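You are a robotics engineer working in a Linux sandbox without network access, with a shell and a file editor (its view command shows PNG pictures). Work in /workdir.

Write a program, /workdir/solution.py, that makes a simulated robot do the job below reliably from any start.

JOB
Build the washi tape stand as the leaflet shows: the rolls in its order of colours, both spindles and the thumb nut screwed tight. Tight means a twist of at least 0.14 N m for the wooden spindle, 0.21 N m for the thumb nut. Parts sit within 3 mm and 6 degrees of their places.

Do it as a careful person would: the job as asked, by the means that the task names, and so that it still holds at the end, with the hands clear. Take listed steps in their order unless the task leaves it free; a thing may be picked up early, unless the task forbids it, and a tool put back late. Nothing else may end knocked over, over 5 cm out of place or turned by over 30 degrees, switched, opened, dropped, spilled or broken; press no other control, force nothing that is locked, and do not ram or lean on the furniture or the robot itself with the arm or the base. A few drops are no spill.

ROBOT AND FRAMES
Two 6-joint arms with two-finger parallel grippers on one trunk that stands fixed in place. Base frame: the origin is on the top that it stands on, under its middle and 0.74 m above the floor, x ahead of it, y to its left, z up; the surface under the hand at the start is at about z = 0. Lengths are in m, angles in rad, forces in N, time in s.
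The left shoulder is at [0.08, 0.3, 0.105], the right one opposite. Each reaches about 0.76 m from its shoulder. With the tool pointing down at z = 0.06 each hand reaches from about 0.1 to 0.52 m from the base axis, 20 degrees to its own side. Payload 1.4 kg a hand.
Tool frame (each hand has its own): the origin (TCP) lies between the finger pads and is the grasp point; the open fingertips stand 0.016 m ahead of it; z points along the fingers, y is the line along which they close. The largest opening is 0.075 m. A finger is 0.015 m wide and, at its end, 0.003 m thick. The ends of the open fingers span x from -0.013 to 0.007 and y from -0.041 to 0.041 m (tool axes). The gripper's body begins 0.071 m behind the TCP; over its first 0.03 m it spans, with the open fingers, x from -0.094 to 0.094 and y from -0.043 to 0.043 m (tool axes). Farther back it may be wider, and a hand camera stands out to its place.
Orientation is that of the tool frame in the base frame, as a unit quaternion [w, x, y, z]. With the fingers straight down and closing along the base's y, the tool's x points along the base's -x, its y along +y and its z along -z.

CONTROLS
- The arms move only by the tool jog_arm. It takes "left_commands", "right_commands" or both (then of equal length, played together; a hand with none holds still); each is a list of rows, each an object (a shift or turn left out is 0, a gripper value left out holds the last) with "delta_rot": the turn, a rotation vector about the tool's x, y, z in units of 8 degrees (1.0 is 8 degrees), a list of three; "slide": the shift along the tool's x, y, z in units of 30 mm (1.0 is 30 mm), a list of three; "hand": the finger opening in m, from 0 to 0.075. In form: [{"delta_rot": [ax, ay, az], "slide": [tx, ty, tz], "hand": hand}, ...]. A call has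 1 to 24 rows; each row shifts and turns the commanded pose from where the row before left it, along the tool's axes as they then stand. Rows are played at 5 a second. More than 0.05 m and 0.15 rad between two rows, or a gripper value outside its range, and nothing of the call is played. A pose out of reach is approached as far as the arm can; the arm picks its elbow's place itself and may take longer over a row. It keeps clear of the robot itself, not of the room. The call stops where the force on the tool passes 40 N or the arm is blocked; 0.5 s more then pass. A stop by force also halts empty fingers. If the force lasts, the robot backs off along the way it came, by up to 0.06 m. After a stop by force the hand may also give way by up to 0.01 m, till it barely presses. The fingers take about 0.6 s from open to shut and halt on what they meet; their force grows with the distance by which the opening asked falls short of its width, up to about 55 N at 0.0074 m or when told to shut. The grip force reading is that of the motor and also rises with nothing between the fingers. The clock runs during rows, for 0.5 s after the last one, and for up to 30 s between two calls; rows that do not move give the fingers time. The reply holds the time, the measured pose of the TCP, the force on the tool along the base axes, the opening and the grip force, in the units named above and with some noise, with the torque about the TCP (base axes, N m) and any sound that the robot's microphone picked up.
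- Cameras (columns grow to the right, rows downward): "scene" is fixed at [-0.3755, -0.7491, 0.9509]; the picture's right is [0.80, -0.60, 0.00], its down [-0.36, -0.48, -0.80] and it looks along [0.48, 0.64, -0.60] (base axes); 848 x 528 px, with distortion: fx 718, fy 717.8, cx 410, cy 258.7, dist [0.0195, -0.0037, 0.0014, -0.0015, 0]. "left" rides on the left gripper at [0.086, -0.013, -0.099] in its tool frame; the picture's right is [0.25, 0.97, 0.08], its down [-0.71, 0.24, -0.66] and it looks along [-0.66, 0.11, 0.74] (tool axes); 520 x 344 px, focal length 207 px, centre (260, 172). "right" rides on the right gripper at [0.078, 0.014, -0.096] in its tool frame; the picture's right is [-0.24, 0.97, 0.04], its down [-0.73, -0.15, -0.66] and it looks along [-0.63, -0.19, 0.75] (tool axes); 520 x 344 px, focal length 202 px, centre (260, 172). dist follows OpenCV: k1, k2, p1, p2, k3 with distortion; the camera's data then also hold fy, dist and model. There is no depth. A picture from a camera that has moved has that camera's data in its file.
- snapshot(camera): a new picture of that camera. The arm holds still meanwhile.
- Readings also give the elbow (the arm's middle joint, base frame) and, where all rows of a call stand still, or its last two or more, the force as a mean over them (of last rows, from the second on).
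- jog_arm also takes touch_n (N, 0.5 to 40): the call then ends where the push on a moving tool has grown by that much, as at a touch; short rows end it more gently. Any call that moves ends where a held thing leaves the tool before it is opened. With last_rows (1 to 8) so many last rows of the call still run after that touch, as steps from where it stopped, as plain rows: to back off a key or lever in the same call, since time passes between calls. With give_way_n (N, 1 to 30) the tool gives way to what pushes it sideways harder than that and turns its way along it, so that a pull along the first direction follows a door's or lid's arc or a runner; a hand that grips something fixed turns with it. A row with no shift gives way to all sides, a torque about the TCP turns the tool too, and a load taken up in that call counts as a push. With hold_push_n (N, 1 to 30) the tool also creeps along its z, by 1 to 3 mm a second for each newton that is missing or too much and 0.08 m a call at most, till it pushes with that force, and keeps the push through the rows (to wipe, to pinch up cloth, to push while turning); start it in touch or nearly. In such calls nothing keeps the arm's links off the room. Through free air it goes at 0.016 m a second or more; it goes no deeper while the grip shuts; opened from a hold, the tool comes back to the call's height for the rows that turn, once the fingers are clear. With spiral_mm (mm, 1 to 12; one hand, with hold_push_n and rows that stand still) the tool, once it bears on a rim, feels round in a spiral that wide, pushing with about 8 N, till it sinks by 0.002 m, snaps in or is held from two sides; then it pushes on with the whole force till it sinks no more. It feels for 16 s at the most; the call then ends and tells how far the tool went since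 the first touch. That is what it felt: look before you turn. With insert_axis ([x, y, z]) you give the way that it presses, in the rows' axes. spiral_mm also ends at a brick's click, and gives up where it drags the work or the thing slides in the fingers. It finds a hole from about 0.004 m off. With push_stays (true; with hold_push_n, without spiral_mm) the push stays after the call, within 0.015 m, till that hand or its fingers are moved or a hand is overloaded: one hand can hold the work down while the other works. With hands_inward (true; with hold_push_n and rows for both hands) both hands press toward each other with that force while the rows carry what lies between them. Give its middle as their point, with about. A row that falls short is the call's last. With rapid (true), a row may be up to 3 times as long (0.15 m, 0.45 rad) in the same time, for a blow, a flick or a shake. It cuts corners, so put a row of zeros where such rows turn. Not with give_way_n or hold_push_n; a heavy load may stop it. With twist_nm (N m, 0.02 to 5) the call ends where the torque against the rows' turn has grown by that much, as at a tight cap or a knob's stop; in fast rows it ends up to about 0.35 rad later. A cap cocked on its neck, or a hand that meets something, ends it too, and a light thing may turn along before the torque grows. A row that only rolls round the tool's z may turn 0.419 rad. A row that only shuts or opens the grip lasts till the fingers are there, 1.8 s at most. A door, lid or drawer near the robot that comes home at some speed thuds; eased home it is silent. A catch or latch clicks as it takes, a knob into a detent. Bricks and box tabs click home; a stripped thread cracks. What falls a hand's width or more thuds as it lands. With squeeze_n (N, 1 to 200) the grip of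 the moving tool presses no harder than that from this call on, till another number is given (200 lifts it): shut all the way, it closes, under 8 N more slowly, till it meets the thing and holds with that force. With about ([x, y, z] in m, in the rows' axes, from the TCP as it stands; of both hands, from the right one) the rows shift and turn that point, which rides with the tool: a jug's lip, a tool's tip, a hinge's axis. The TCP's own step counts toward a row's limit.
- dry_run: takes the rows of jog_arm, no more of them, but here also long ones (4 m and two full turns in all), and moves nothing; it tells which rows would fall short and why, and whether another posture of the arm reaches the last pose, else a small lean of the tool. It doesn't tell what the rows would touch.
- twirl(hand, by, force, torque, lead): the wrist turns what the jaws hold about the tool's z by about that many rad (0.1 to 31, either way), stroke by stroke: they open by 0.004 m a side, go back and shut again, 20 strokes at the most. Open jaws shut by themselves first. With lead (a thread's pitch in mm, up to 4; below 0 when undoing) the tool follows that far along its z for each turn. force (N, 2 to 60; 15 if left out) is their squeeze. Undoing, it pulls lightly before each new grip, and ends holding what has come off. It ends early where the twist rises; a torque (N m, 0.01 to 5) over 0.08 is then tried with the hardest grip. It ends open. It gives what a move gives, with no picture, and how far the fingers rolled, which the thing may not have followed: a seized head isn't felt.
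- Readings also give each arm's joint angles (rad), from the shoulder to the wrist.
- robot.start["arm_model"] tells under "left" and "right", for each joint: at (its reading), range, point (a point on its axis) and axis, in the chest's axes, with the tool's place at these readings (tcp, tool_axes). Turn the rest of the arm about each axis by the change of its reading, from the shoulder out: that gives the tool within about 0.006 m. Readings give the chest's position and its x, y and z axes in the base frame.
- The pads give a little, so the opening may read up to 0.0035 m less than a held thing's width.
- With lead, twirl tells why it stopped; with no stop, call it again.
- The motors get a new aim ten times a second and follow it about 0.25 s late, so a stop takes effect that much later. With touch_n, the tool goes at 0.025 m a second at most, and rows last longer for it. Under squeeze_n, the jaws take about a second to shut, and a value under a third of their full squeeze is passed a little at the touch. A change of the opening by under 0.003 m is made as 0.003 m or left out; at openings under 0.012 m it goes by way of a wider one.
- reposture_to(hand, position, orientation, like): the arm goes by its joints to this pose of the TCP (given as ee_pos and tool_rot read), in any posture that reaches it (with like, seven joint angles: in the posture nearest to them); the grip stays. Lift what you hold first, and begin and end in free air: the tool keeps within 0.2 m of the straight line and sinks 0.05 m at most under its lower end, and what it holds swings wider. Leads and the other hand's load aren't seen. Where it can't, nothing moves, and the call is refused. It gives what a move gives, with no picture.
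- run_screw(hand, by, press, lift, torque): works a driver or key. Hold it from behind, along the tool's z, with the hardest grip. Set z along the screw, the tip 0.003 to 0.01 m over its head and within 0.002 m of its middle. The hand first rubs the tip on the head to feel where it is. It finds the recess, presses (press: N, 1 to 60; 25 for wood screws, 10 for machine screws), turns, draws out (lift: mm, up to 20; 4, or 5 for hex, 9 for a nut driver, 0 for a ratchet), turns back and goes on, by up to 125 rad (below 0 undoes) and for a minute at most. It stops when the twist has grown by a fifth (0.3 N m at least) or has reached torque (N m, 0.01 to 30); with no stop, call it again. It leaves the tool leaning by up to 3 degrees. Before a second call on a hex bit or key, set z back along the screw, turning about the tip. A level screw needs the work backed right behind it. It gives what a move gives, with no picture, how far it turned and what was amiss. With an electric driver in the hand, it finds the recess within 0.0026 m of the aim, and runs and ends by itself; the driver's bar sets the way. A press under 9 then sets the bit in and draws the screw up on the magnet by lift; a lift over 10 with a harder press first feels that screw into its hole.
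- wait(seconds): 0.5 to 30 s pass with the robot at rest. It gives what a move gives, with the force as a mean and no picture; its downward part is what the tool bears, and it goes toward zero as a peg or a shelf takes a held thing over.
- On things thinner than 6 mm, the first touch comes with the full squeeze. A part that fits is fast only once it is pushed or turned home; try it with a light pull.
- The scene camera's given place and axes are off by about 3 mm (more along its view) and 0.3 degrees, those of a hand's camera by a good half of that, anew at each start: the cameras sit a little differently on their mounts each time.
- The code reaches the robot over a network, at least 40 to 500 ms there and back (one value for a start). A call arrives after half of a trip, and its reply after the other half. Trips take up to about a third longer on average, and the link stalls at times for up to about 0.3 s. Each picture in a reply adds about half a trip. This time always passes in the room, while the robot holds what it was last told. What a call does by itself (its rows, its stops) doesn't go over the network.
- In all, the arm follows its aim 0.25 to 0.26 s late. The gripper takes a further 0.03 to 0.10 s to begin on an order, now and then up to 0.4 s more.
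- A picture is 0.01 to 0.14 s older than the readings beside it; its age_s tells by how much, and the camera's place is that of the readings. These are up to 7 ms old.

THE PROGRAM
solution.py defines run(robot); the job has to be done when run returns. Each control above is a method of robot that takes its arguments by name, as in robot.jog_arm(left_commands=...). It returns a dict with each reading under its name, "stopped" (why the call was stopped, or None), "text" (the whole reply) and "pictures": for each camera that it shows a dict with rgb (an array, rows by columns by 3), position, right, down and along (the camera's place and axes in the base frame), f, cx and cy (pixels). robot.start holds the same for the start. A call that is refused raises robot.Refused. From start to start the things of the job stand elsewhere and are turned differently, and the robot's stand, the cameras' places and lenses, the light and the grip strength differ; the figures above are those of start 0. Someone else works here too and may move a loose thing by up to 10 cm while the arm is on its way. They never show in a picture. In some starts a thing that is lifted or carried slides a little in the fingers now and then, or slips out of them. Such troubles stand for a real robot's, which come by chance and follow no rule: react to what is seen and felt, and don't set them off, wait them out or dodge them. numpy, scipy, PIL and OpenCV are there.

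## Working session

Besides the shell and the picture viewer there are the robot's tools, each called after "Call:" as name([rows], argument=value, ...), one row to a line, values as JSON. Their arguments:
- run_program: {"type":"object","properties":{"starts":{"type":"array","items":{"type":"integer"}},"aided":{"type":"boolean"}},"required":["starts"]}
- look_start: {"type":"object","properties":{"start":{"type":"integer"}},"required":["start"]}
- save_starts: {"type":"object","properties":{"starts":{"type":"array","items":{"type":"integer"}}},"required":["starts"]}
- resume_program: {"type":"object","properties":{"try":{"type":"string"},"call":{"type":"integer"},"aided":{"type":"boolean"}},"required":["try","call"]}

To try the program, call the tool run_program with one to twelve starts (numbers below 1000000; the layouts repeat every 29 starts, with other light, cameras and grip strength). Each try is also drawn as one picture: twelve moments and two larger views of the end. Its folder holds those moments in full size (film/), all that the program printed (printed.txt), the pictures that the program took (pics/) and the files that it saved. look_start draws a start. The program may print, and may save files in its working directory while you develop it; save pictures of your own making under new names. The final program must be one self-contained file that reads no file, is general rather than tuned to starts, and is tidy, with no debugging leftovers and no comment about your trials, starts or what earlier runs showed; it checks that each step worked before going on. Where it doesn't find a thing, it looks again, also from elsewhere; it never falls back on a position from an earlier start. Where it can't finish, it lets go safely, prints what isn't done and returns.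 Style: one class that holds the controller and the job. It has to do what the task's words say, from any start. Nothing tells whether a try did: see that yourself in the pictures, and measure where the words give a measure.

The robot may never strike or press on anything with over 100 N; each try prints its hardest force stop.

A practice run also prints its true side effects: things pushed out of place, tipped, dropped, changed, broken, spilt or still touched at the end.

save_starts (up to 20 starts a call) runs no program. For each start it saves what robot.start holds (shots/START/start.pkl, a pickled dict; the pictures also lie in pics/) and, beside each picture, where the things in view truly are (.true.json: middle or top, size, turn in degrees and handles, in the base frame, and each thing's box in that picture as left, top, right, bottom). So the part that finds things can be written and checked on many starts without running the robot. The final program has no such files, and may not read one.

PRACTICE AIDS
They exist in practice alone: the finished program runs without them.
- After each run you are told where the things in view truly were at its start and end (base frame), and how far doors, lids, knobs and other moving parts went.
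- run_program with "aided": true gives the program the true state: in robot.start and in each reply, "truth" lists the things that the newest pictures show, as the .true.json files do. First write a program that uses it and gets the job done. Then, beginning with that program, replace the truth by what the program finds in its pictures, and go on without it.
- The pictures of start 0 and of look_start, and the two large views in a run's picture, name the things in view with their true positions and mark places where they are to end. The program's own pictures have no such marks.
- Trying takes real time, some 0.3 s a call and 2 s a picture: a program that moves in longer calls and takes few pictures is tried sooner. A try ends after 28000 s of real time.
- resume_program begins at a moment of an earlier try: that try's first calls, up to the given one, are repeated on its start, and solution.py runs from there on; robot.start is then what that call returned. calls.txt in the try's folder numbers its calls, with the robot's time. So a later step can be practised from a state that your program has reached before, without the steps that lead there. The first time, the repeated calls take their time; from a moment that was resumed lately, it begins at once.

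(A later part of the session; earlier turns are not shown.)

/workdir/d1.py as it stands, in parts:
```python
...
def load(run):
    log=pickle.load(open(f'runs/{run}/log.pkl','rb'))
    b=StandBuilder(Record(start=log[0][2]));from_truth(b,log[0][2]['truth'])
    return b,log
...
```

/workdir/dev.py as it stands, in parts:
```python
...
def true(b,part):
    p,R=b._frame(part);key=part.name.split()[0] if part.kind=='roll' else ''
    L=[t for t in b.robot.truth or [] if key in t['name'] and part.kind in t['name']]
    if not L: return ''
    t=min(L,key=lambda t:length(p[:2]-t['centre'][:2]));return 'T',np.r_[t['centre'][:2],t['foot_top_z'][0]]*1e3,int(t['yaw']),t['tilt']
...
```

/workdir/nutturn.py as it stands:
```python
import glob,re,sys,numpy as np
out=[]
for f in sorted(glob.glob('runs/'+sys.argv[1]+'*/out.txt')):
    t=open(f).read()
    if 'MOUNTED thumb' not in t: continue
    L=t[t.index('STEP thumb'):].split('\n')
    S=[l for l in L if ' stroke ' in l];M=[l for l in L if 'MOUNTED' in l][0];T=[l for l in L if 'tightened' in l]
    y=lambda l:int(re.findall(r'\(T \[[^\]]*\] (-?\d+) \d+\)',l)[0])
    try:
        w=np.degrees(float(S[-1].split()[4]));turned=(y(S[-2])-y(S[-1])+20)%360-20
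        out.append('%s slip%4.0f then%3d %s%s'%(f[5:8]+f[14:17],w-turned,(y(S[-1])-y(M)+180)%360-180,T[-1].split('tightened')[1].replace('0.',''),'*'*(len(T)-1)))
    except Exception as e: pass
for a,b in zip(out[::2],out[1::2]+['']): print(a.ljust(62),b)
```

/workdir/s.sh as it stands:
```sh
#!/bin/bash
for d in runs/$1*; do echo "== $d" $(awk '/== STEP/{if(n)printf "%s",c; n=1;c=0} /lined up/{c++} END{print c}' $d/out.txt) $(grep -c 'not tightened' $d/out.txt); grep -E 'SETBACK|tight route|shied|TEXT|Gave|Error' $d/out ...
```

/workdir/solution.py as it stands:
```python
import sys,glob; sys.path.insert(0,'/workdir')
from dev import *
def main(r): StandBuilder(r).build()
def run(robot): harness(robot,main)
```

Call:
run_program(starts=[527,529,536,537,538,539,540,541], aided=true)

```text
start 527: the program ran to its end; ended at 928 s after 628 calls; force stops 0; side effects: none; picture: runs/052_start527/film.png
truly, at the start (base frame, m): iron stand base middle [0.353, 0.099, 0.042], turned -78.0 degrees; brass tube middle [0.335, -0.016, 0.023], turned -59.0 degrees; red dotty washi roll middle [0.468, 0.176, -0.002], turned -173.0 degrees; orange dotty washi roll middle [0.49, 0.007, -0.002], turned 69.0 degrees; yellow dotty washi roll middle [0.24, -0.13, -0.002], turned -61.0 degrees; green dotty washi roll middle [0.198, 0.283, -0.002], turned -55.0 degrees; teal dotty washi roll middle [0.305, 0.228, -0.002], turned 98.0 degrees; blue dotty washi roll middle [0.409, -0.022, -0.002], turned -141.0 degrees; purple dotty washi roll middle [0.208, 0.199, -0.002], turned -35.0 degrees; pink dotty washi roll middle [0.496, -0.137, -0.002], turned 71.0 degrees; keeper bar middle [0.337, 0.304, -0.004], turned 180.0 degrees; wooden spindle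 middle [0.174, 0.122, 0.005], turned 178.0 degrees; wooden spindle middle [0.097, 0.044, 0.005], turned 164.0 degrees; thumb nut middle [0.265, 0.039, -0.002], turned -13.0 degrees; brass press cap middle [0.416, -0.317, -0.003], turned 45.0 degrees; brass press cap middle [0.371, -0.262, -0.003], turned 143.0 degrees
truly, at the end (base frame, m): iron stand base middle [0.354, 0.099, 0.042], turned -78.0 degrees; brass tube middle [0.354, 0.098, 0.041], turned -84.0 degrees; red dotty washi roll middle [0.344, 0.146, 0.016], turned -19.0 degrees; orange dotty washi roll middle [0.344, 0.145, 0.031], turned -13.0 degrees; yellow dotty washi roll middle [0.343, 0.146, 0.046], turned -157.0 degrees; green dotty washi roll middle [0.343, 0.146, 0.061], turned -45.0 degrees; teal dotty washi roll middle [0.364, 0.052, 0.016], turned -36.0 degrees; blue dotty washi roll middle [0.364, 0.052, 0.031], turned -73.0 degrees; purple dotty washi roll middle [0.363, 0.052, 0.046], turned 7.0 degrees; pink dotty washi roll middle [0.364, 0.053, 0.061], turned 146.0 degrees; keeper bar middle [0.354, 0.098, 0.078], turned 102.0 degrees; wooden spindle middle [0.344, 0.146, 0.046], turned -21.0 degrees; wooden spindle middle [0.364, 0.052, 0.046], turned -90.0 degrees; thumb nut middle [0.354, 0.099, 0.09], turned 106.0 degrees; pink disc charm middle [0.287, -0.405, -0.005], turned -104.0 degrees; yellow star charm middle [0.241, -0.309, -0.005], turned -84.0 degrees

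start 529: the program ran to its end; ended at 956 s after 630 calls; force stops 0; side effects: none; picture: runs/052_start529/film.png
truly, at the start (base frame, m): iron stand base middle [0.305, 0.164, 0.042], turned 18.0 degrees; brass tube middle [0.329, 0.023, 0.023], turned -75.0 degrees; red dotty washi roll middle [0.478, 0.035, -0.002], turned -79.0 degrees; orange dotty washi roll middle [0.281, 0.08, -0.002], turned 114.0 degrees; yellow dotty washi roll middle [0.132, 0.217, -0.002], turned 94.0 degrees; green dotty washi roll middle [0.367, 0.057, -0.002], turned -163.0 degrees; teal dotty washi roll middle [0.122, -0.002, -0.002], turned -18.0 degrees; blue dotty washi roll middle [0.467, 0.189, -0.002], turned 21.0 degrees; purple dotty washi roll middle [0.161, -0.089, -0.002], turned -73.0 degrees; pink dotty washi roll middle [0.407, -0.138, -0.002], turned -137.0 degrees; keeper bar middle [0.308, 0.375, -0.004], turned -28.0 degrees; wooden spindle middle [0.21, 0.006, 0.005], turned 92.0 degrees; wooden spindle middle [0.412, -0.071, 0.005], turned 6.0 degrees; thumb nut middle [0.423, 0.067, -0.002], turned 33.0 degrees; brass press cap middle [0.394, -0.308, -0.003], turned 139.0 degrees; brass press cap middle [0.358, -0.257, -0.003], turned 133.0 degrees
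truly, at the end (base frame, m): iron stand base middle [0.305, 0.164, 0.042], turned 18.0 degrees; brass tube middle [0.305, 0.164, 0.041], turned -10.0 degrees; red dotty washi roll middle [0.258, 0.15, 0.016], turned -75.0 degrees; orange dotty washi roll middle [0.258, 0.149, 0.031], turned 78.0 degrees; yellow dotty washi roll middle [0.258, 0.149, 0.046], turned 90.0 degrees; green dotty washi roll middle [0.258, 0.15, 0.061], turned -48.0 degrees; teal dotty washi roll middle [0.35, 0.179, 0.016], turned -83.0 degrees; blue dotty washi roll middle [0.35, 0.178, 0.031], turned -75.0 degrees; purple dotty washi roll middle [0.35, 0.178, 0.046], turned -32.0 degrees; pink dotty washi roll middle [0.35, 0.179, 0.061], turned -86.0 degrees; keeper bar middle [0.305, 0.164, 0.078], turned 17.0 degrees; wooden spindle middle [0.259, 0.149, 0.045], turned 179.0 degrees; thumb nut middle [0.305, 0.164, 0.09], turned 88.0 degrees; pink disc charm middle [0.253, -0.385, -0.005], turned -44.0 degrees; plaque back middle [0.32, -0.416, 0.018], turned -92.0 degrees; thick spacer frame middle [0.244, -0.619, 0.01], turned -92.0 degrees

start 536: the program ran to its end; ended at 1131 s after 650 calls; force stops 0; side effects: none; picture: runs/052_start536/film.png
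truly, at the start (base frame, m): iron stand base middle [0.352, 0.241, 0.043], turned 35.0 degrees; brass tube middle [0.262, 0.095, 0.025], turned -85.0 degrees; red dotty washi roll middle [0.294, -0.108, 0.0], turned 119.0 degrees; orange dotty washi roll middle [0.301, 0.423, 0.0], turned 170.0 degrees; yellow dotty washi roll middle [0.466, 0.384, 0.0], turned -138.0 degrees; green dotty washi roll middle [0.151, 0.321, 0.0], turned -120.0 degrees; teal dotty washi roll middle [0.509, -0.123, 0.0], turned -168.0 degrees; blue dotty washi roll middle [0.132, -0.091, 0.0], turned -17.0 degrees; purple dotty washi roll middle [0.467, -0.058, 0.0], turned 91.0 degrees; pink dotty washi roll middle [0.403, -0.029, 0.0], turned 76.0 degrees; keeper bar middle [0.352, 0.344, -0.002], turned -165.0 degrees; wooden spindle middle [0.37, 0.079, 0.007], turned 15.0 degrees; wooden spindle middle [0.142, 0.137, 0.007], turned 37.0 degrees; thumb nut middle [0.292, 0.131, 0.0], turned -19.0 degrees; brass press cap middle [0.416, -0.255, -0.001], turned 118.0 degrees; starry backing board middle [0.446, -0.341, 0.006], turned -97.0 degrees
truly, at the end (base frame, m): iron stand base middle [0.352, 0.241, 0.043], turned 35.0 degrees; brass tube middle [0.352, 0.241, 0.043], turned -6.0 degrees; red dotty washi roll middle [0.312, 0.214, 0.018], turned -145.0 degrees; orange dotty washi roll middle [0.313, 0.214, 0.033], turned 154.0 degrees; yellow dotty washi roll middle [0.313, 0.214, 0.048], turned 136.0 degrees; green dotty washi roll middle [0.313, 0.214, 0.063], turned 75.0 degrees; teal dotty washi roll middle [0.39, 0.268, 0.018], turned -171.0 degrees; blue dotty washi roll middle [0.392, 0.269, 0.033], turned 69.0 degrees; purple dotty washi roll middle [0.39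, 0.269, 0.048], turned 148.0 degrees; pink dotty washi roll middle [0.39, 0.268, 0.063], turned 114.0 degrees; keeper bar middle [0.352, 0.242, 0.08], turned -145.0 degrees; wooden spindle middle [0.313, 0.213, 0.047], turned -101.0 degrees; thumb nut middle [0.352, 0.241, 0.092], turned 146.0 degrees; plaque back middle [0.344, -0.383, 0.02], turned -86.0 degrees; thick spacer frame middle [0.287, -0.592, 0.012], turned -86.0 degrees; yellow star charm middle [0.286, -0.247, -0.003], turned -80.0 degrees

start 537: the program ran to its end; ended at 1188 s after 662 calls; force stops 0; side effects: none; picture: runs/052_start537/film.png
truly, at the start (base frame, m): iron stand base middle [0.352, 0.358, 0.05], turned -112.0 degrees; brass tube middle [0.26, 0.29, 0.031], turned -90.0 degrees; red dotty washi roll middle [0.301, 0.19, 0.006], turned 158.0 degrees; orange dotty washi roll middle [0.428, 0.215, 0.006], turned -7.0 degrees; yellow dotty washi roll middle [0.422, 0.463, 0.006], turned -164.0 degrees; green dotty washi roll middle [0.197, 0.299, 0.006], turned 68.0 degrees; teal dotty washi roll middle [0.54, 0.586, 0.006], turned -78.0 degrees; purple dotty washi roll middle [0.446, 0.551, 0.006], turned 155.0 degrees; pink dotty washi roll middle [0.393, 0.095, 0.006], turned 164.0 degrees; keeper bar middle [0.37, 0.598, 0.004], turned -97.0 degrees; wooden spindle middle [0.454, 0.078, 0.013], turned -86.0 degrees; wooden spindle middle [0.451, 0.329, 0.013], turned -141.0 degrees; thumb nut middle [0.215, 0.163, 0.006], turned 41.0 degrees; teal front frame middle [0.425, -0.406, 0.015], turned -91.0 degrees; plaque back middle [0.318, -0.2, 0.027], turned -91.0 degrees; starry backing board middle [0.418, -0.173, 0.012], turned -93.0 degrees
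truly, at the end (base frame, m): iron stand base middle [0.351, 0.358, 0.05], turned -112.0 degrees; brass tube middle [0.352, 0.358, 0.049], turned -61.0 degrees; red dotty washi roll middle [0.37, 0.402, 0.024], turned -80.0 degrees; orange dotty washi roll middle [0.37, 0.402, 0.039], turned 31.0 degrees; yellow dotty washi roll middle [0.369, 0.402, 0.054], turned -178.0 degrees; green dotty washi roll middle [0.369, 0.402, 0.069], turned 37.0 degrees; teal dotty washi roll middle [0.333, 0.314, 0.024], turned -92.0 degrees; blue dotty washi roll middle [0.333, 0.314, 0.039], turned 150.0 degrees; purple dotty washi roll middle [0.334, 0.314, 0.054], turned 170.0 degrees; pink dotty washi roll middle [0.333, 0.313, 0.069], turned -158.0 degrees; keeper bar middle [0.351, 0.359, 0.086], turned -112.0 degrees; wooden spindle middle [0.369, 0.402, 0.054], turned 95.0 degrees; wooden spindle middle [0.333, 0.313, 0.054], turned 96.0 degrees; thumb nut middle [0.351, 0.358, 0.098], turned -170.0 degrees; thick spacer frame middle [0.245, -0.403, 0.018], turned -91.0 degrees; clear pane middle [0.335, -0.405, 0.014], turned -91.0 degrees

start 538: the program ran to its end; ended at 1158 s after 694 calls; force stops 0; side effects: none; picture: runs/052_start538/film.png
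truly, at the start (base frame, m): iron stand base middle [0.357, 0.054, 0.048], turned -101.0 degrees; brass tube middle [0.291, -0.115, 0.03], turned -84.0 degrees; red dotty washi roll middle [0.481, -0.068, 0.005], turned -138.0 degrees; orange dotty washi roll middle [0.264, 0.061, 0.005], turned 103.0 degrees; yellow dotty washi roll middle [0.193, -0.032, 0.005], turned -61.0 degrees; green dotty washi roll middle [0.476, 0.072, 0.005], turned -144.0 degrees; teal dotty washi roll middle [0.384, -0.132, 0.005], turned 133.0 degrees; blue dotty washi roll middle [0.238, 0.238, 0.005], turned -117.0 degrees; purple dotty washi roll middle [0.324, 0.247, 0.005], turned -87.0 degrees; pink dotty washi roll middle [0.178, -0.18, 0.005], turned 166.0 degrees; keeper bar middle [0.46, 0.158, 0.003], turned -14.0 degrees; wooden spindle middle [0.426, 0.25, 0.012], turned 148.0 degrees; wooden spindle middle [0.219, 0.143, 0.012], turned 30.0 degrees; thumb nut middle [0.333, -0.19, 0.005], turned 153.0 degrees; brass press cap middle [0.387, -0.26, 0.004], turned 129.0 degrees; brass press cap middle [0.415, -0.333, 0.004], turned 29.0 degrees
truly, at the end (base frame, m): iron stand base middle [0.357, 0.054, 0.048], turned -101.0 degrees; brass tube middle [0.356, 0.054, 0.048], turned -50.0 degrees; red dotty washi roll middle [0.365, 0.102, 0.023], turned 161.0 degrees; orange dotty washi roll middle [0.365, 0.102, 0.038], turned 125.0 degrees; yellow dotty washi roll middle [0.366, 0.102, 0.053], turned -86.0 degrees; green dotty washi roll middle [0.365, 0.101, 0.068], turned -122.0 degrees; teal dotty washi roll middle [0.347, 0.008, 0.023], turned -175.0 degrees; blue dotty washi roll middle [0.348, 0.008, 0.038], turned -175.0 degrees; purple dotty washi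 roll middle [0.348, 0.006, 0.053], turned -115.0 degrees; pink dotty washi roll middle [0.348, 0.008, 0.068], turned -140.0 degrees; keeper bar middle [0.356, 0.054, 0.085], turned -101.0 degrees; wooden spindle middle [0.347, 0.007, 0.052], turned 124.0 degrees; wooden spindle middle [0.366, 0.101, 0.052], turned -101.0 degrees; thumb nut middle [0.357, 0.054, 0.097], turned 3.0 degrees; pink disc charm middle [0.162, -0.433, 0.002], turned -78.0 degrees; plaque back middle [0.297, -0.484, 0.025], turned -94.0 degrees

start 539: the program ran to its end; ended at 934 s after 622 calls; force stops 0; side effects: none; picture: runs/052_start539/film.png
truly, at the start (base frame, m): iron stand base middle [0.31, 0.231, 0.044], turned -78.0 degrees; brass tube middle [0.141, 0.147, 0.026], turned -77.0 degrees; red dotty washi roll middle [0.305, 0.097, 0.001], turned -132.0 degrees; orange dotty washi roll middle [0.267, 0.017, 0.001], turned 122.0 degrees; yellow dotty washi roll middle [0.346, 0.021, 0.001], turned 42.0 degrees; green dotty washi roll middle [0.294, 0.389, 0.001], turned 121.0 degrees; teal dotty washi roll middle [0.137, 0.453, 0.001], turned -175.0 degrees; blue dotty washi roll middle [0.302, 0.473, 0.001], turned -174.0 degrees; purple dotty washi roll middle [0.416, 0.458, 0.001], turned -65.0 degrees; pink dotty washi roll middle [0.411, -0.039, 0.001], turned -41.0 degrees; keeper bar middle [0.209, 0.305, -0.002], turned 73.0 degrees; wooden spindle middle [0.404, 0.341, 0.007], turned 176.0 degrees; wooden spindle middle [0.404, 0.276, 0.007], turned -176.0 degrees; thumb nut middle [0.418, 0.155, 0.0], turned -149.0 degrees; starry backing board middle [0.425, -0.298, 0.009], turned -91.0 degrees; plaque back middle [0.3, -0.302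, 0.021], turned -88.0 degrees
truly, at the end (base frame, m): iron stand base middle [0.309, 0.232, 0.044], turned -79.0 degrees; brass tube middle [0.309, 0.232, 0.044], turned -49.0 degrees; red dotty washi roll middle [0.3, 0.279, 0.019], turned -29.0 degrees; orange dotty washi roll middle [0.3, 0.278, 0.034], turned 160.0 degrees; yellow dotty washi roll middle [0.301, 0.279, 0.049], turned 139.0 degrees; green dotty washi roll middle [0.301, 0.279, 0.064], turned 104.0 degrees; teal dotty washi roll middle [0.317, 0.185, 0.019], turned 147.0 degrees; blue dotty washi roll middle [0.318, 0.186, 0.034], turned 96.0 degrees; purple dotty washi roll middle [0.318, 0.184, 0.049], turned -139.0 degrees; pink dotty washi roll middle [0.318, 0.186, 0.064], turned -48.0 degrees; keeper bar middle [0.309, 0.231, 0.081], turned -79.0 degrees; wooden spindle middle [0.318, 0.185, 0.048], turned 146.0 degrees; wooden spindle middle [0.3, 0.279, 0.048], turned -109.0 degrees; thumb nut middle [0.309, 0.232, 0.093], turned 24.0 degrees; thick spacer frame middle [0.239, -0.51, 0.012], turned -88.0 degrees; clear pane middle [0.329, -0.506, 0.009], turned -88.0 degrees

start 540: the program ran to its end; ended at 1137 s after 664 calls; force stops 0; side effects: none; picture: runs/052_start540/film.png
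truly, at the start (base frame, m): iron stand base middle [0.394, 0.044, 0.05], turned -78.0 degrees; brass tube middle [0.234, -0.002, 0.032], turned -103.0 degrees; red dotty washi roll middle [0.18, 0.025, 0.007], turned -76.0 degrees; orange dotty washi roll middle [0.409, -0.105, 0.007], turned -178.0 degrees; yellow dotty washi roll middle [0.461, 0.189, 0.007], turned -11.0 degrees; green dotty washi roll middle [0.085, -0.072, 0.007], turned -167.0 degrees; teal dotty washi roll middle [0.479, 0.055, 0.007], turned -145.0 degrees; blue dotty washi roll middle [0.211, -0.124, 0.007], turned 149.0 degrees; purple dotty washi roll middle [0.284, 0.164, 0.007], turned -113.0 degrees; pink dotty washi roll middle [0.146, 0.193, 0.007], turned 69.0 degrees; keeper bar middle [0.337, 0.318, 0.005], turned 65.0 degrees; wooden spindle middle [0.294, 0.222, 0.014], turned 165.0 degrees; wooden spindle middle [0.482, 0.312, 0.014], turned 22.0 degrees; thumb nut middle [0.379, -0.163, 0.007], turned -26.0 degrees; brass press cap middle [0.372, -0.33, 0.006], turned 61.0 degrees; brass press cap middle [0.389, -0.245, 0.006], turned 99.0 degrees
truly, at the end (base frame, m): iron stand base middle [0.398, 0.04, 0.05], turned -75.0 degrees; brass tube middle [0.398, 0.04, 0.05], turned -120.0 degrees; red dotty washi roll middle [0.385, 0.086, 0.025], turned 63.0 degrees; orange dotty washi roll middle [0.385, 0.086, 0.04], turned 174.0 degrees; yellow dotty washi roll middle [0.386, 0.085, 0.055], turned -151.0 degrees; green dotty washi roll middle [0.385, 0.085, 0.07], turned -115.0 degrees; teal dotty washi roll middle [0.41, -0.006, 0.025], turned 137.0 degrees; blue dotty washi roll middle [0.411, -0.007, 0.04], turned 21.0 degrees; purple dotty washi roll middle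 [0.411, -0.007, 0.055], turned -62.0 degrees; pink dotty washi roll middle [0.411, -0.006, 0.07], turned -76.0 degrees; keeper bar middle [0.398, 0.039, 0.087], turned -75.0 degrees; wooden spindle middle [0.411, -0.007, 0.054], turned 167.0 degrees; wooden spindle middle [0.385, 0.086, 0.054], turned -4.0 degrees; thumb nut middle [0.398, 0.04, 0.099], turned 132.0 degrees; plaque back middle [0.291, -0.427, 0.027], turned -95.0 degrees; thick spacer frame middle [0.203, -0.625, 0.019], turned -95.0 degrees

start 541: the program ran to its end; ended at 1087 s after 631 calls; force stops 0; side effects: none; picture: runs/052_start541/film.png
truly, at the start (base frame, m): iron stand base middle [0.306, 0.095, 0.048], turned -93.0 degrees; brass tube middle [0.154, 0.041, 0.029], turned -103.0 degrees; red dotty washi roll middle [0.349, -0.077, 0.004], turned 13.0 degrees; orange dotty washi roll middle [0.127, 0.228, 0.004], turned 66.0 degrees; yellow dotty washi roll middle [0.211, -0.153, 0.004], turned -103.0 degrees; green dotty washi roll middle [0.266, -0.084, 0.004], turned 180.0 degrees; teal dotty washi roll middle [0.204, 0.255, 0.004], turned 65.0 degrees; blue dotty washi roll middle [0.214, 0.178, 0.004], turned -10.0 degrees; purple dotty washi roll middle [0.206, 0.098, 0.004], turned -100.0 degrees; pink dotty washi roll middle [0.412, 0.179, 0.004], turned -21.0 degrees; keeper bar middle [0.334, 0.309, 0.002], turned -34.0 degrees; wooden spindle middle [0.445, -0.183, 0.011], turned 43.0 degrees; wooden spindle middle [0.398, 0.123, 0.011], turned 168.0 degrees; thumb nut middle [0.156, -0.059, 0.004], turned -114.0 degrees; brass press cap middle [0.367, -0.297, 0.003], turned 124.0 degrees; starry backing board middle [0.386, -0.433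, 0.012], turned -92.0 degrees
truly, at the end (base frame, m): iron stand base middle [0.307, 0.096, 0.048], turned -94.0 degrees; brass tube middle [0.306, 0.096, 0.047], turned -130.0 degrees; red dotty washi roll middle [0.31, 0.143, 0.022], turned -36.0 degrees; orange dotty washi roll middle [0.309, 0.143, 0.037], turned 128.0 degrees; yellow dotty washi roll middle [0.31, 0.143, 0.052], turned -107.0 degrees; green dotty washi roll middle [0.31, 0.144, 0.067], turned 169.0 degrees; teal dotty washi roll middle [0.304, 0.048, 0.022], turned -24.0 degrees; blue dotty washi roll middle [0.303, 0.048, 0.037], turned 34.0 degrees; purple dotty washi roll middle [0.304, 0.049, 0.052], turned -52.0 degrees; pink dotty washi roll middle [0.304, 0.049, 0.067], turned 26.0 degrees; keeper bar middle [0.306, 0.096, 0.084], turned -94.0 degrees; wooden spindle middle [0.304, 0.048, 0.052], turned 92.0 degrees; wooden spindle middle [0.31, 0.144, 0.052], turned -165.0 degrees; thumb nut middle [0.307, 0.096, 0.096], turned 21.0 degrees; plaque back middle [0.276, -0.43, 0.025], turned -92.0 degrees; pink disc charm middle [0.167, -0.327, 0.001], turned -47.0 degrees
```

```bash
cd /workdir && export OMP_NUM_THREADS=1 OPENBLAS_NUM_THREADS=1; ./s.sh 052; python3 nutturn.py 052; for d in runs/052*; do echo $d $(sed -n '/STEP thumb/,$p' $d/out.txt | grep -E ' screw ' | cut -d' ' -f3-) $(sed -n '/STEP thumb/,$p' $d/out.txt | grep -E 's (hold|end) ' | sed -E 's/.*s (h|e)[a-z]* \(([-0-9.]*).*/\1\2/'); done
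```

```text
== runs/052_start527 1111111111111 0
== runs/052_start529 1111111111111 0
#480 726s SETBACK ('the pink roll is not where it was')
== runs/052_start536 1111111111111 0
#351 671s SETBACK ('the jaws missed the teal roll')
== runs/052_start537 1211111111111 0
#36 117s SETBACK ('the left spindle is not where it was')
== runs/052_start538 1121111111111 0
#599 965s SETBACK ('the thumb nut is not where it was')
== runs/052_start539 1111111111111 0
== runs/052_start540 1111111111111 0
#30 85s SETBACK ('the left spindle is not where it was')
== runs/052_start541 1111111111111 0
052527 slip  10 then 15  [13 24 29 36 40 43]                   052529 slip  -1 then 11  [20 29 42 39]
052536 slip  -2 then 13  [25 27 33 16 24 28 36 36 42]          052537 slip  -1 then 16  [21 31 28 32 38 33 28 26 32 46]
052538 slip  11 then 17  [20 26 15 23 27 31 31 42 40]          052539 slip   0 then 13  [08 19 23 30 32 42 43]
052540 slip  12 then 12  [30 23 28 44 42]                      052541 slip  -3 then 18  [20 18 25 25 25 23 26 37 43 51]
runs/052_start527 screw left -0.00 225.00 h10.55 e10.16 h9.65 e9.51 h10.39 e9.49 h9.41 e8.88 h9.07 e8.32 h9.29 e8.45 h8.69 e7.98 h7.46 e6.81 h6.67 e6.09 h6.25 e5.96
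runs/052_start529 screw left -0.00 240.00 h10.25 e9.73 h9.09 e8.95 h9.45 e9.01 h5.90 e5.28 h7.34 e6.87 h6.89 e5.91 h6.81 e5.82 h5.93 e5.08 h3.27 e3.06 h5.36 e5.42
runs/052_start536 screw left -0.00 240.00 h11.87 e11.37 h9.85 e9.59 h9.22 e8.85 h9.35 e8.61 h7.75 e7.15 h7.28 e6.77 h6.61 e5.86 h4.29 e3.50 h5.14 e4.98
runs/052_start537 screw left -0.00 240.00 h12.43 e11.24 h10.61 e9.59 h9.65 e8.92 h8.91 e8.23 h7.51 e6.90 h7.23 e6.92 h6.40 e5.51 h5.18 e4.47 h5.90 e5.65
runs/052_start538 screw left -7.00 225.00 h11.34 e10.69 h10.87 e10.00 h10.70 e9.76 h9.16 e8.41 h8.86 e7.90 h8.08 e7.71 h7.28 e6.77 h6.62 e5.55 h6.63 e5.62 h4.90 e4.86
runs/052_start539 screw left -0.00 240.00 h12.07 e10.97 h10.36 e9.47 h10.76 e10.25 h7.98 e7.29 h7.96 e6.86 h9.02 e8.52 h6.24 e5.62 h7.47 e6.75 h6.39 e6.38 h5.87 e4.90
runs/052_start540 screw left -7.00 225.00 h12.16 e12.14 h10.96 e10.85 h10.76 e10.39 h10.39 e10.21 h8.15 e8.58 h8.92 e8.88 h8.44 e8.35 h6.92 e6.91 h6.70 e6.49 h6.17 e6.16
runs/052_start541 screw left -0.00 225.00 h9.55 e9.42 h11.56 e11.11 h11.10 e10.12 h10.45 e10.12 h9.74 e8.91 h9.17 e8.40 h8.21 e7.60 h8.18 e7.22 h6.08 e6.10 h5.56 e5.63
```

```bash
cd /workdir && sed -n '/STEP thumb/,$p' runs/052_start529/out.txt | sed -n '/ screw /,$p' | cut -c1-170
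```

```text
#567 831s screw left -0.00 240.00
#569 835s  look 6 base 0.91 ()
#569 835s settle 0 [-1.8 0.6 -3.3]
#571 838s hold (10.25 4.73)
#572 842s stroke 0 4.18 z 96.70 twist 0.04 [2.0 -0.2 -0.2] (T [305.0 164.0 88.0] -13 0)
#572 842s end (9.73 4.20)
#575 847s  look 6 base 0.89 ()
#577 850s hold (9.09 4.01)
#578 854s stroke 1 4.18 z 95.98 twist 0.06 [-0.6 0.9 -1.3] (T [305.0 164.0 87.0] 108 0)
#578 854s end (8.95 3.48)
#581 859s  look 6 base 0.90 ()
#582 861s hold (9.45 3.40)
#583 865s stroke 2 4.18 z 95.37 twist 0.05 [2.0 -1.1 1.0] (T [305.0 164.0 86.0] -132 0)
#583 865s end (9.01 2.87)
#586 870s  look 6 base 0.89 ()
#586 870s settle 0 [-1.8 2.5 -1.6]
#588 873s hold (5.90 2.63)
#589 877s stroke 3 4.18 z 94.60 twist 0.04 [1.9 -1.8 -0.7] (T [305.0 164.0 86.0] -12 0)
#589 877s end (5.28 2.10)
#592 882s  look 6 base 0.89 ()
#593 884s hold (7.34 2.04)
#594 889s stroke 4 4.18 z 94.00 twist 0.05 [0.4 1.3 0.3] (T [305.0 164.0 85.0] 109 0)
#594 889s end (6.87 1.50)
#597 894s  look 6 base 0.90 ()
#598 896s hold (6.89 1.30)
#600 905s stroke 5 4.18 z 93.27 twist 0.04 [1.4 -0.9 0.3] (T [305.0 164.0 84.0] -131 0)
#600 905s end (5.91 0.77)
#603 909s  look 6 base 0.91 ()
#604 911s hold (6.81 0.61)
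#606 920s stroke 6 4.18 z 92.57 twist 0.07 [2.1 1.4 0.4] (T [305.0 164.0 84.0] -11 0)
#606 920s end (5.82 0.07)
#609 925s  look 6 base 0.89 ()
#610 927s hold (5.93 -0.19)
#612 935s stroke 7 4.17 z 92.50 twist 0.08 [0.5 -0.6 1.8] (T [305.0 164.0 83.0] 109 0)
#612 935s end (5.08 0.00)
#615 939s  look 6 base 0.90 ()
#617 942s hold (3.27 -0.64)
#618 943s stop stopped in row 3 (left hand): the torque grew by the amount asked; the commanded pose is now t
#618 943s stroke 8 0.16 z 92.50 twist -0.04 [0.90 0.00 0.00] (T [305.0 164.0 83.0] 99 0)
#618 943s end (3.06 0.00)
#621 946s  look 4 base 1.00 ()
#622 948s hold (5.36 0.38)
#626 951s tightened [0.20 0.29 0.42 0.39]
#626 951s end (5.42 0.38)
#629 953s  look 4 base 0.95 ()
#629 953s MOUNTED thumb nut [0.8 -0.6 92.9] (T [305.0 164.0 83.0] 88 0) (T [305.0 164.0 -9.0] 18 0)
The stand is built.
MEM 278 CPU 106
```

```bash
cd /workdir && ls shots | wc -l; ls shots | tr '\n' ' '; ls shots/6 shots/6/pics; python3 -c "
import json
for t in json.load(open('shots/6/pics/000_scene.true.json')): print(t)
" 2>/dev/null | cut -c1-260 | head -30; ls runs/052_start529 | head -30
```

```text
60
0 1 10 11 12 13 14 15 16 17 18 19 2 20 21 22 23 24 25 26 27 28 29 3 30 300 301 302 303 304 305 306 307 308 309 31 310 311 312 313 314 315 316 317 318 319 32 33 34 35 36 37 38 39 4 5 6 7 8 9 shots/6:
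pics
start.pkl

shots/6/pics:
000_left.json
000_left.png
000_left.true.json
000_right.json
000_right.png
000_right.true.json
000_scene.json
000_scene.png
000_scene.true.json
time_s
things
calls.txt
ck_169.pkl
ck_28.pkl
ck_286.pkl
ck_312.pkl
ck_338.pkl
ck_359.pkl
ck_382.pkl
ck_405.pkl
ck_428.pkl
ck_452.pkl
ck_478.pkl
ck_514.pkl
ck_540.pkl
film
film.png
log.pkl
out.txt
pics
printed.txt
solution.py
states.pkl
```

```bash
cd /workdir && cat > tmp/lf.py <<'EOF'
import cv2,numpy as np
ims=[]
for s in [0,3,7,11,16,22,30,35,301,306,312,318]:
    im=cv2.imread(f'shots/{s}/pics/000_scene.png')
    ims.append(im)
print(ims[0].shape)
cv2.imwrite('tmp/m1.jpg',np.vstack([np.hstack([cv2.resize(i,None,fx=.5,fy=.5,interpolation=cv2.INTER_AREA) for i in ims[k:k+3]]) for k in (0,3)]))
EOF
python3 tmp/lf.py
```

```text
(528, 848, 3)
```

View /workdir/tmp/m1.jpg

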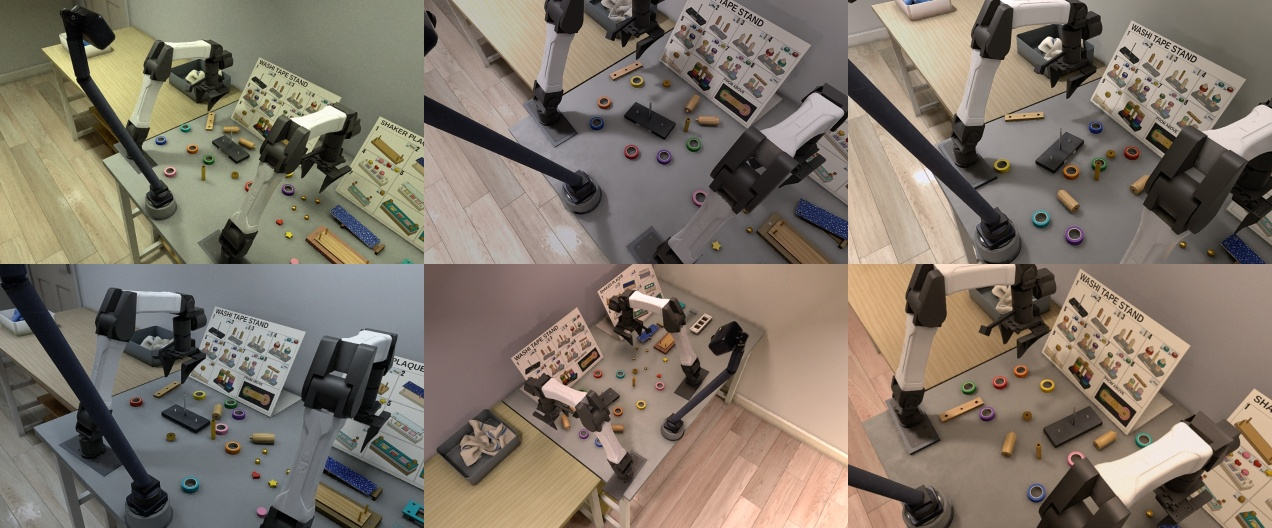

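```bash
cd /workdir && cat > tmp/lf.py <<'EOF'
import cv2,numpy as np,os
ref=cv2.imread('shots/3/pics/000_scene.png')
quad=np.float32([[2*(684-424),16],[2*(813-424),2*48],[2*(750-424),2*135],[2*(659-424),2*67]])
W,H=420,300
M=cv2.getPerspectiveTransform(quad,np.float32([[0,0],[W,0],[W,H],[0,H]]))
R=cv2.warpPerspective(ref,M,(W,H),flags=cv2.INTER_CUBIC)
sift=cv2.AffineFeature_create(cv2.SIFT_create(),2)
k0,d0=sift.detectAndCompute(R,None)
out=[]
for s in sorted(map(int,os.listdir('shots'))):
    im=cv2.imread(f'shots/{s}/pics/000_scene.png');k,d=cv2.SIFT_create().detectAndCompute(im,None)
    m=sorted(cv2.BFMatcher().match(d,d0),key=lambda a:a.distance)[:150]
    Hm,inl=cv2.findHomography(np.float32([k[a.queryIdx].pt for a in m]),np.float32([k0[a.trainIdx].pt for a in m]),cv2.RANSAC,3)
    if inl.sum()<40: continue
    w=cv2.warpPerspective(im,Hm,(W,H),flags=cv2.INTER_CUBIC).astype(float)
    w=np.clip(w/np.percentile(w.reshape(-1,3),80,0)*235,0,255).astype(np.uint8)
    cv2.putText(w,str(s),(360,25),0,.7,(0,0,255),2);out.append((-inl.sum(),s,w))
print(len(out),[o[1] for o in out])
out=sorted(sorted(out,key=lambda o:o[:2])[:12],key=lambda o:o[1])
cv2.imwrite('tmp/m1.jpg',np.vstack([np.hstack([o[2] for o in out[k:k+4]]) for k in (0,4,8)]))
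EOF
python3 tmp/lf.py
```

```text
49 [1, 2, 3, 5, 6, 7, 8, 10, 12, 13, 14, 15, 16, 17, 18, 21, 22, 23, 24, 25, 28, 29, 30, 31, 32, 33, 35, 36, 37, 38, 39, 300, 302, 303, 304, 305, 306, 307, 308, 309, 310, 311, 312, 313, 314, 315, 317, 318, 319]/workdir/tmp/lf.py:17: RuntimeWarning: overflow encountered in scalar negative
  cv2.putText(w,str(s),(360,25),0,.7,(0,0,255),2);out.append((-inl.sum(),s,w))
```

View /workdir/tmp/m1.jpg

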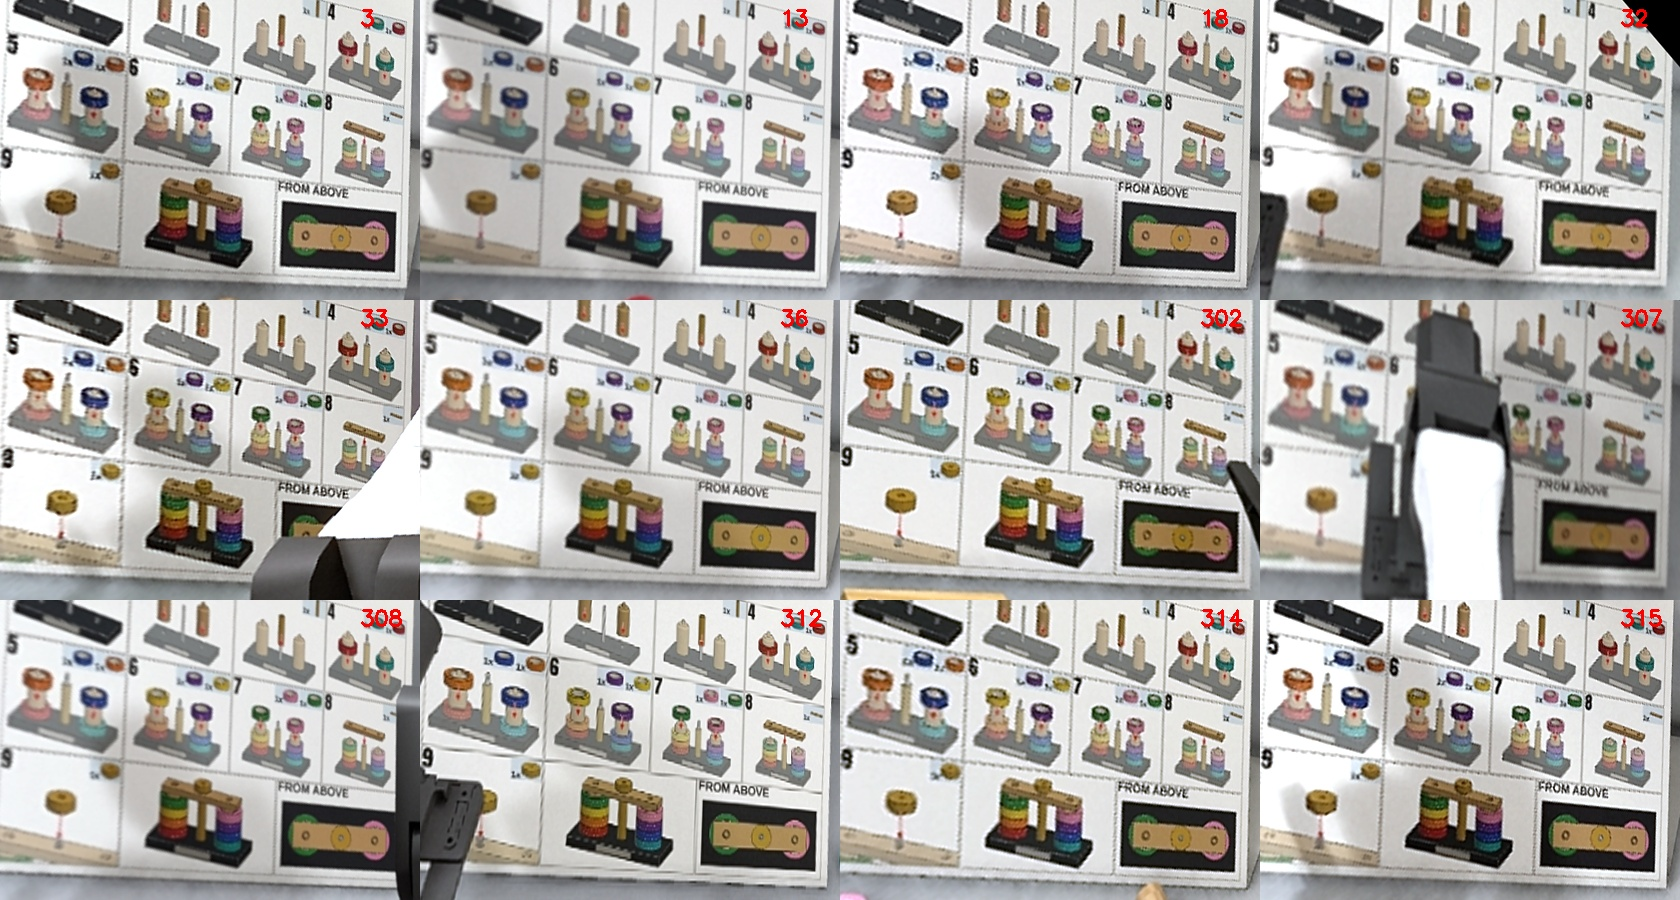

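```bash
cd /workdir && sed -i '/^out=sorted/,$d; s/inl.sum()<40/inl.sum()<15/; s/-inl.sum(),s/int(inl.sum()),s/' tmp/lf.py && cat >> tmp/lf.py <<'EOF'
c=[]
for _,s,w in out:
    x=w[165:275,135:265].copy();cv2.putText(x,str(s%29),(0,12),0,.45,(0,0,255),1);c.append(x)
c+=[c[0]*0]*(-len(c)%10)
cv2.imwrite('tmp/m1.jpg',np.vstack([np.hstack(c[k:k+10]) for k in range(0,len(c),10)]))
print(sorted(set(range(29))-{o[1]%29 for o in out}))
EOF
python3 tmp/lf.py | tail -1; cp final.py solution.py; grep -nE 'say\(|debug|truth|open\(|pickle|TODO|#D' solution.py; wc -l solution.py
```

```text
[]
1989 solution.py
```

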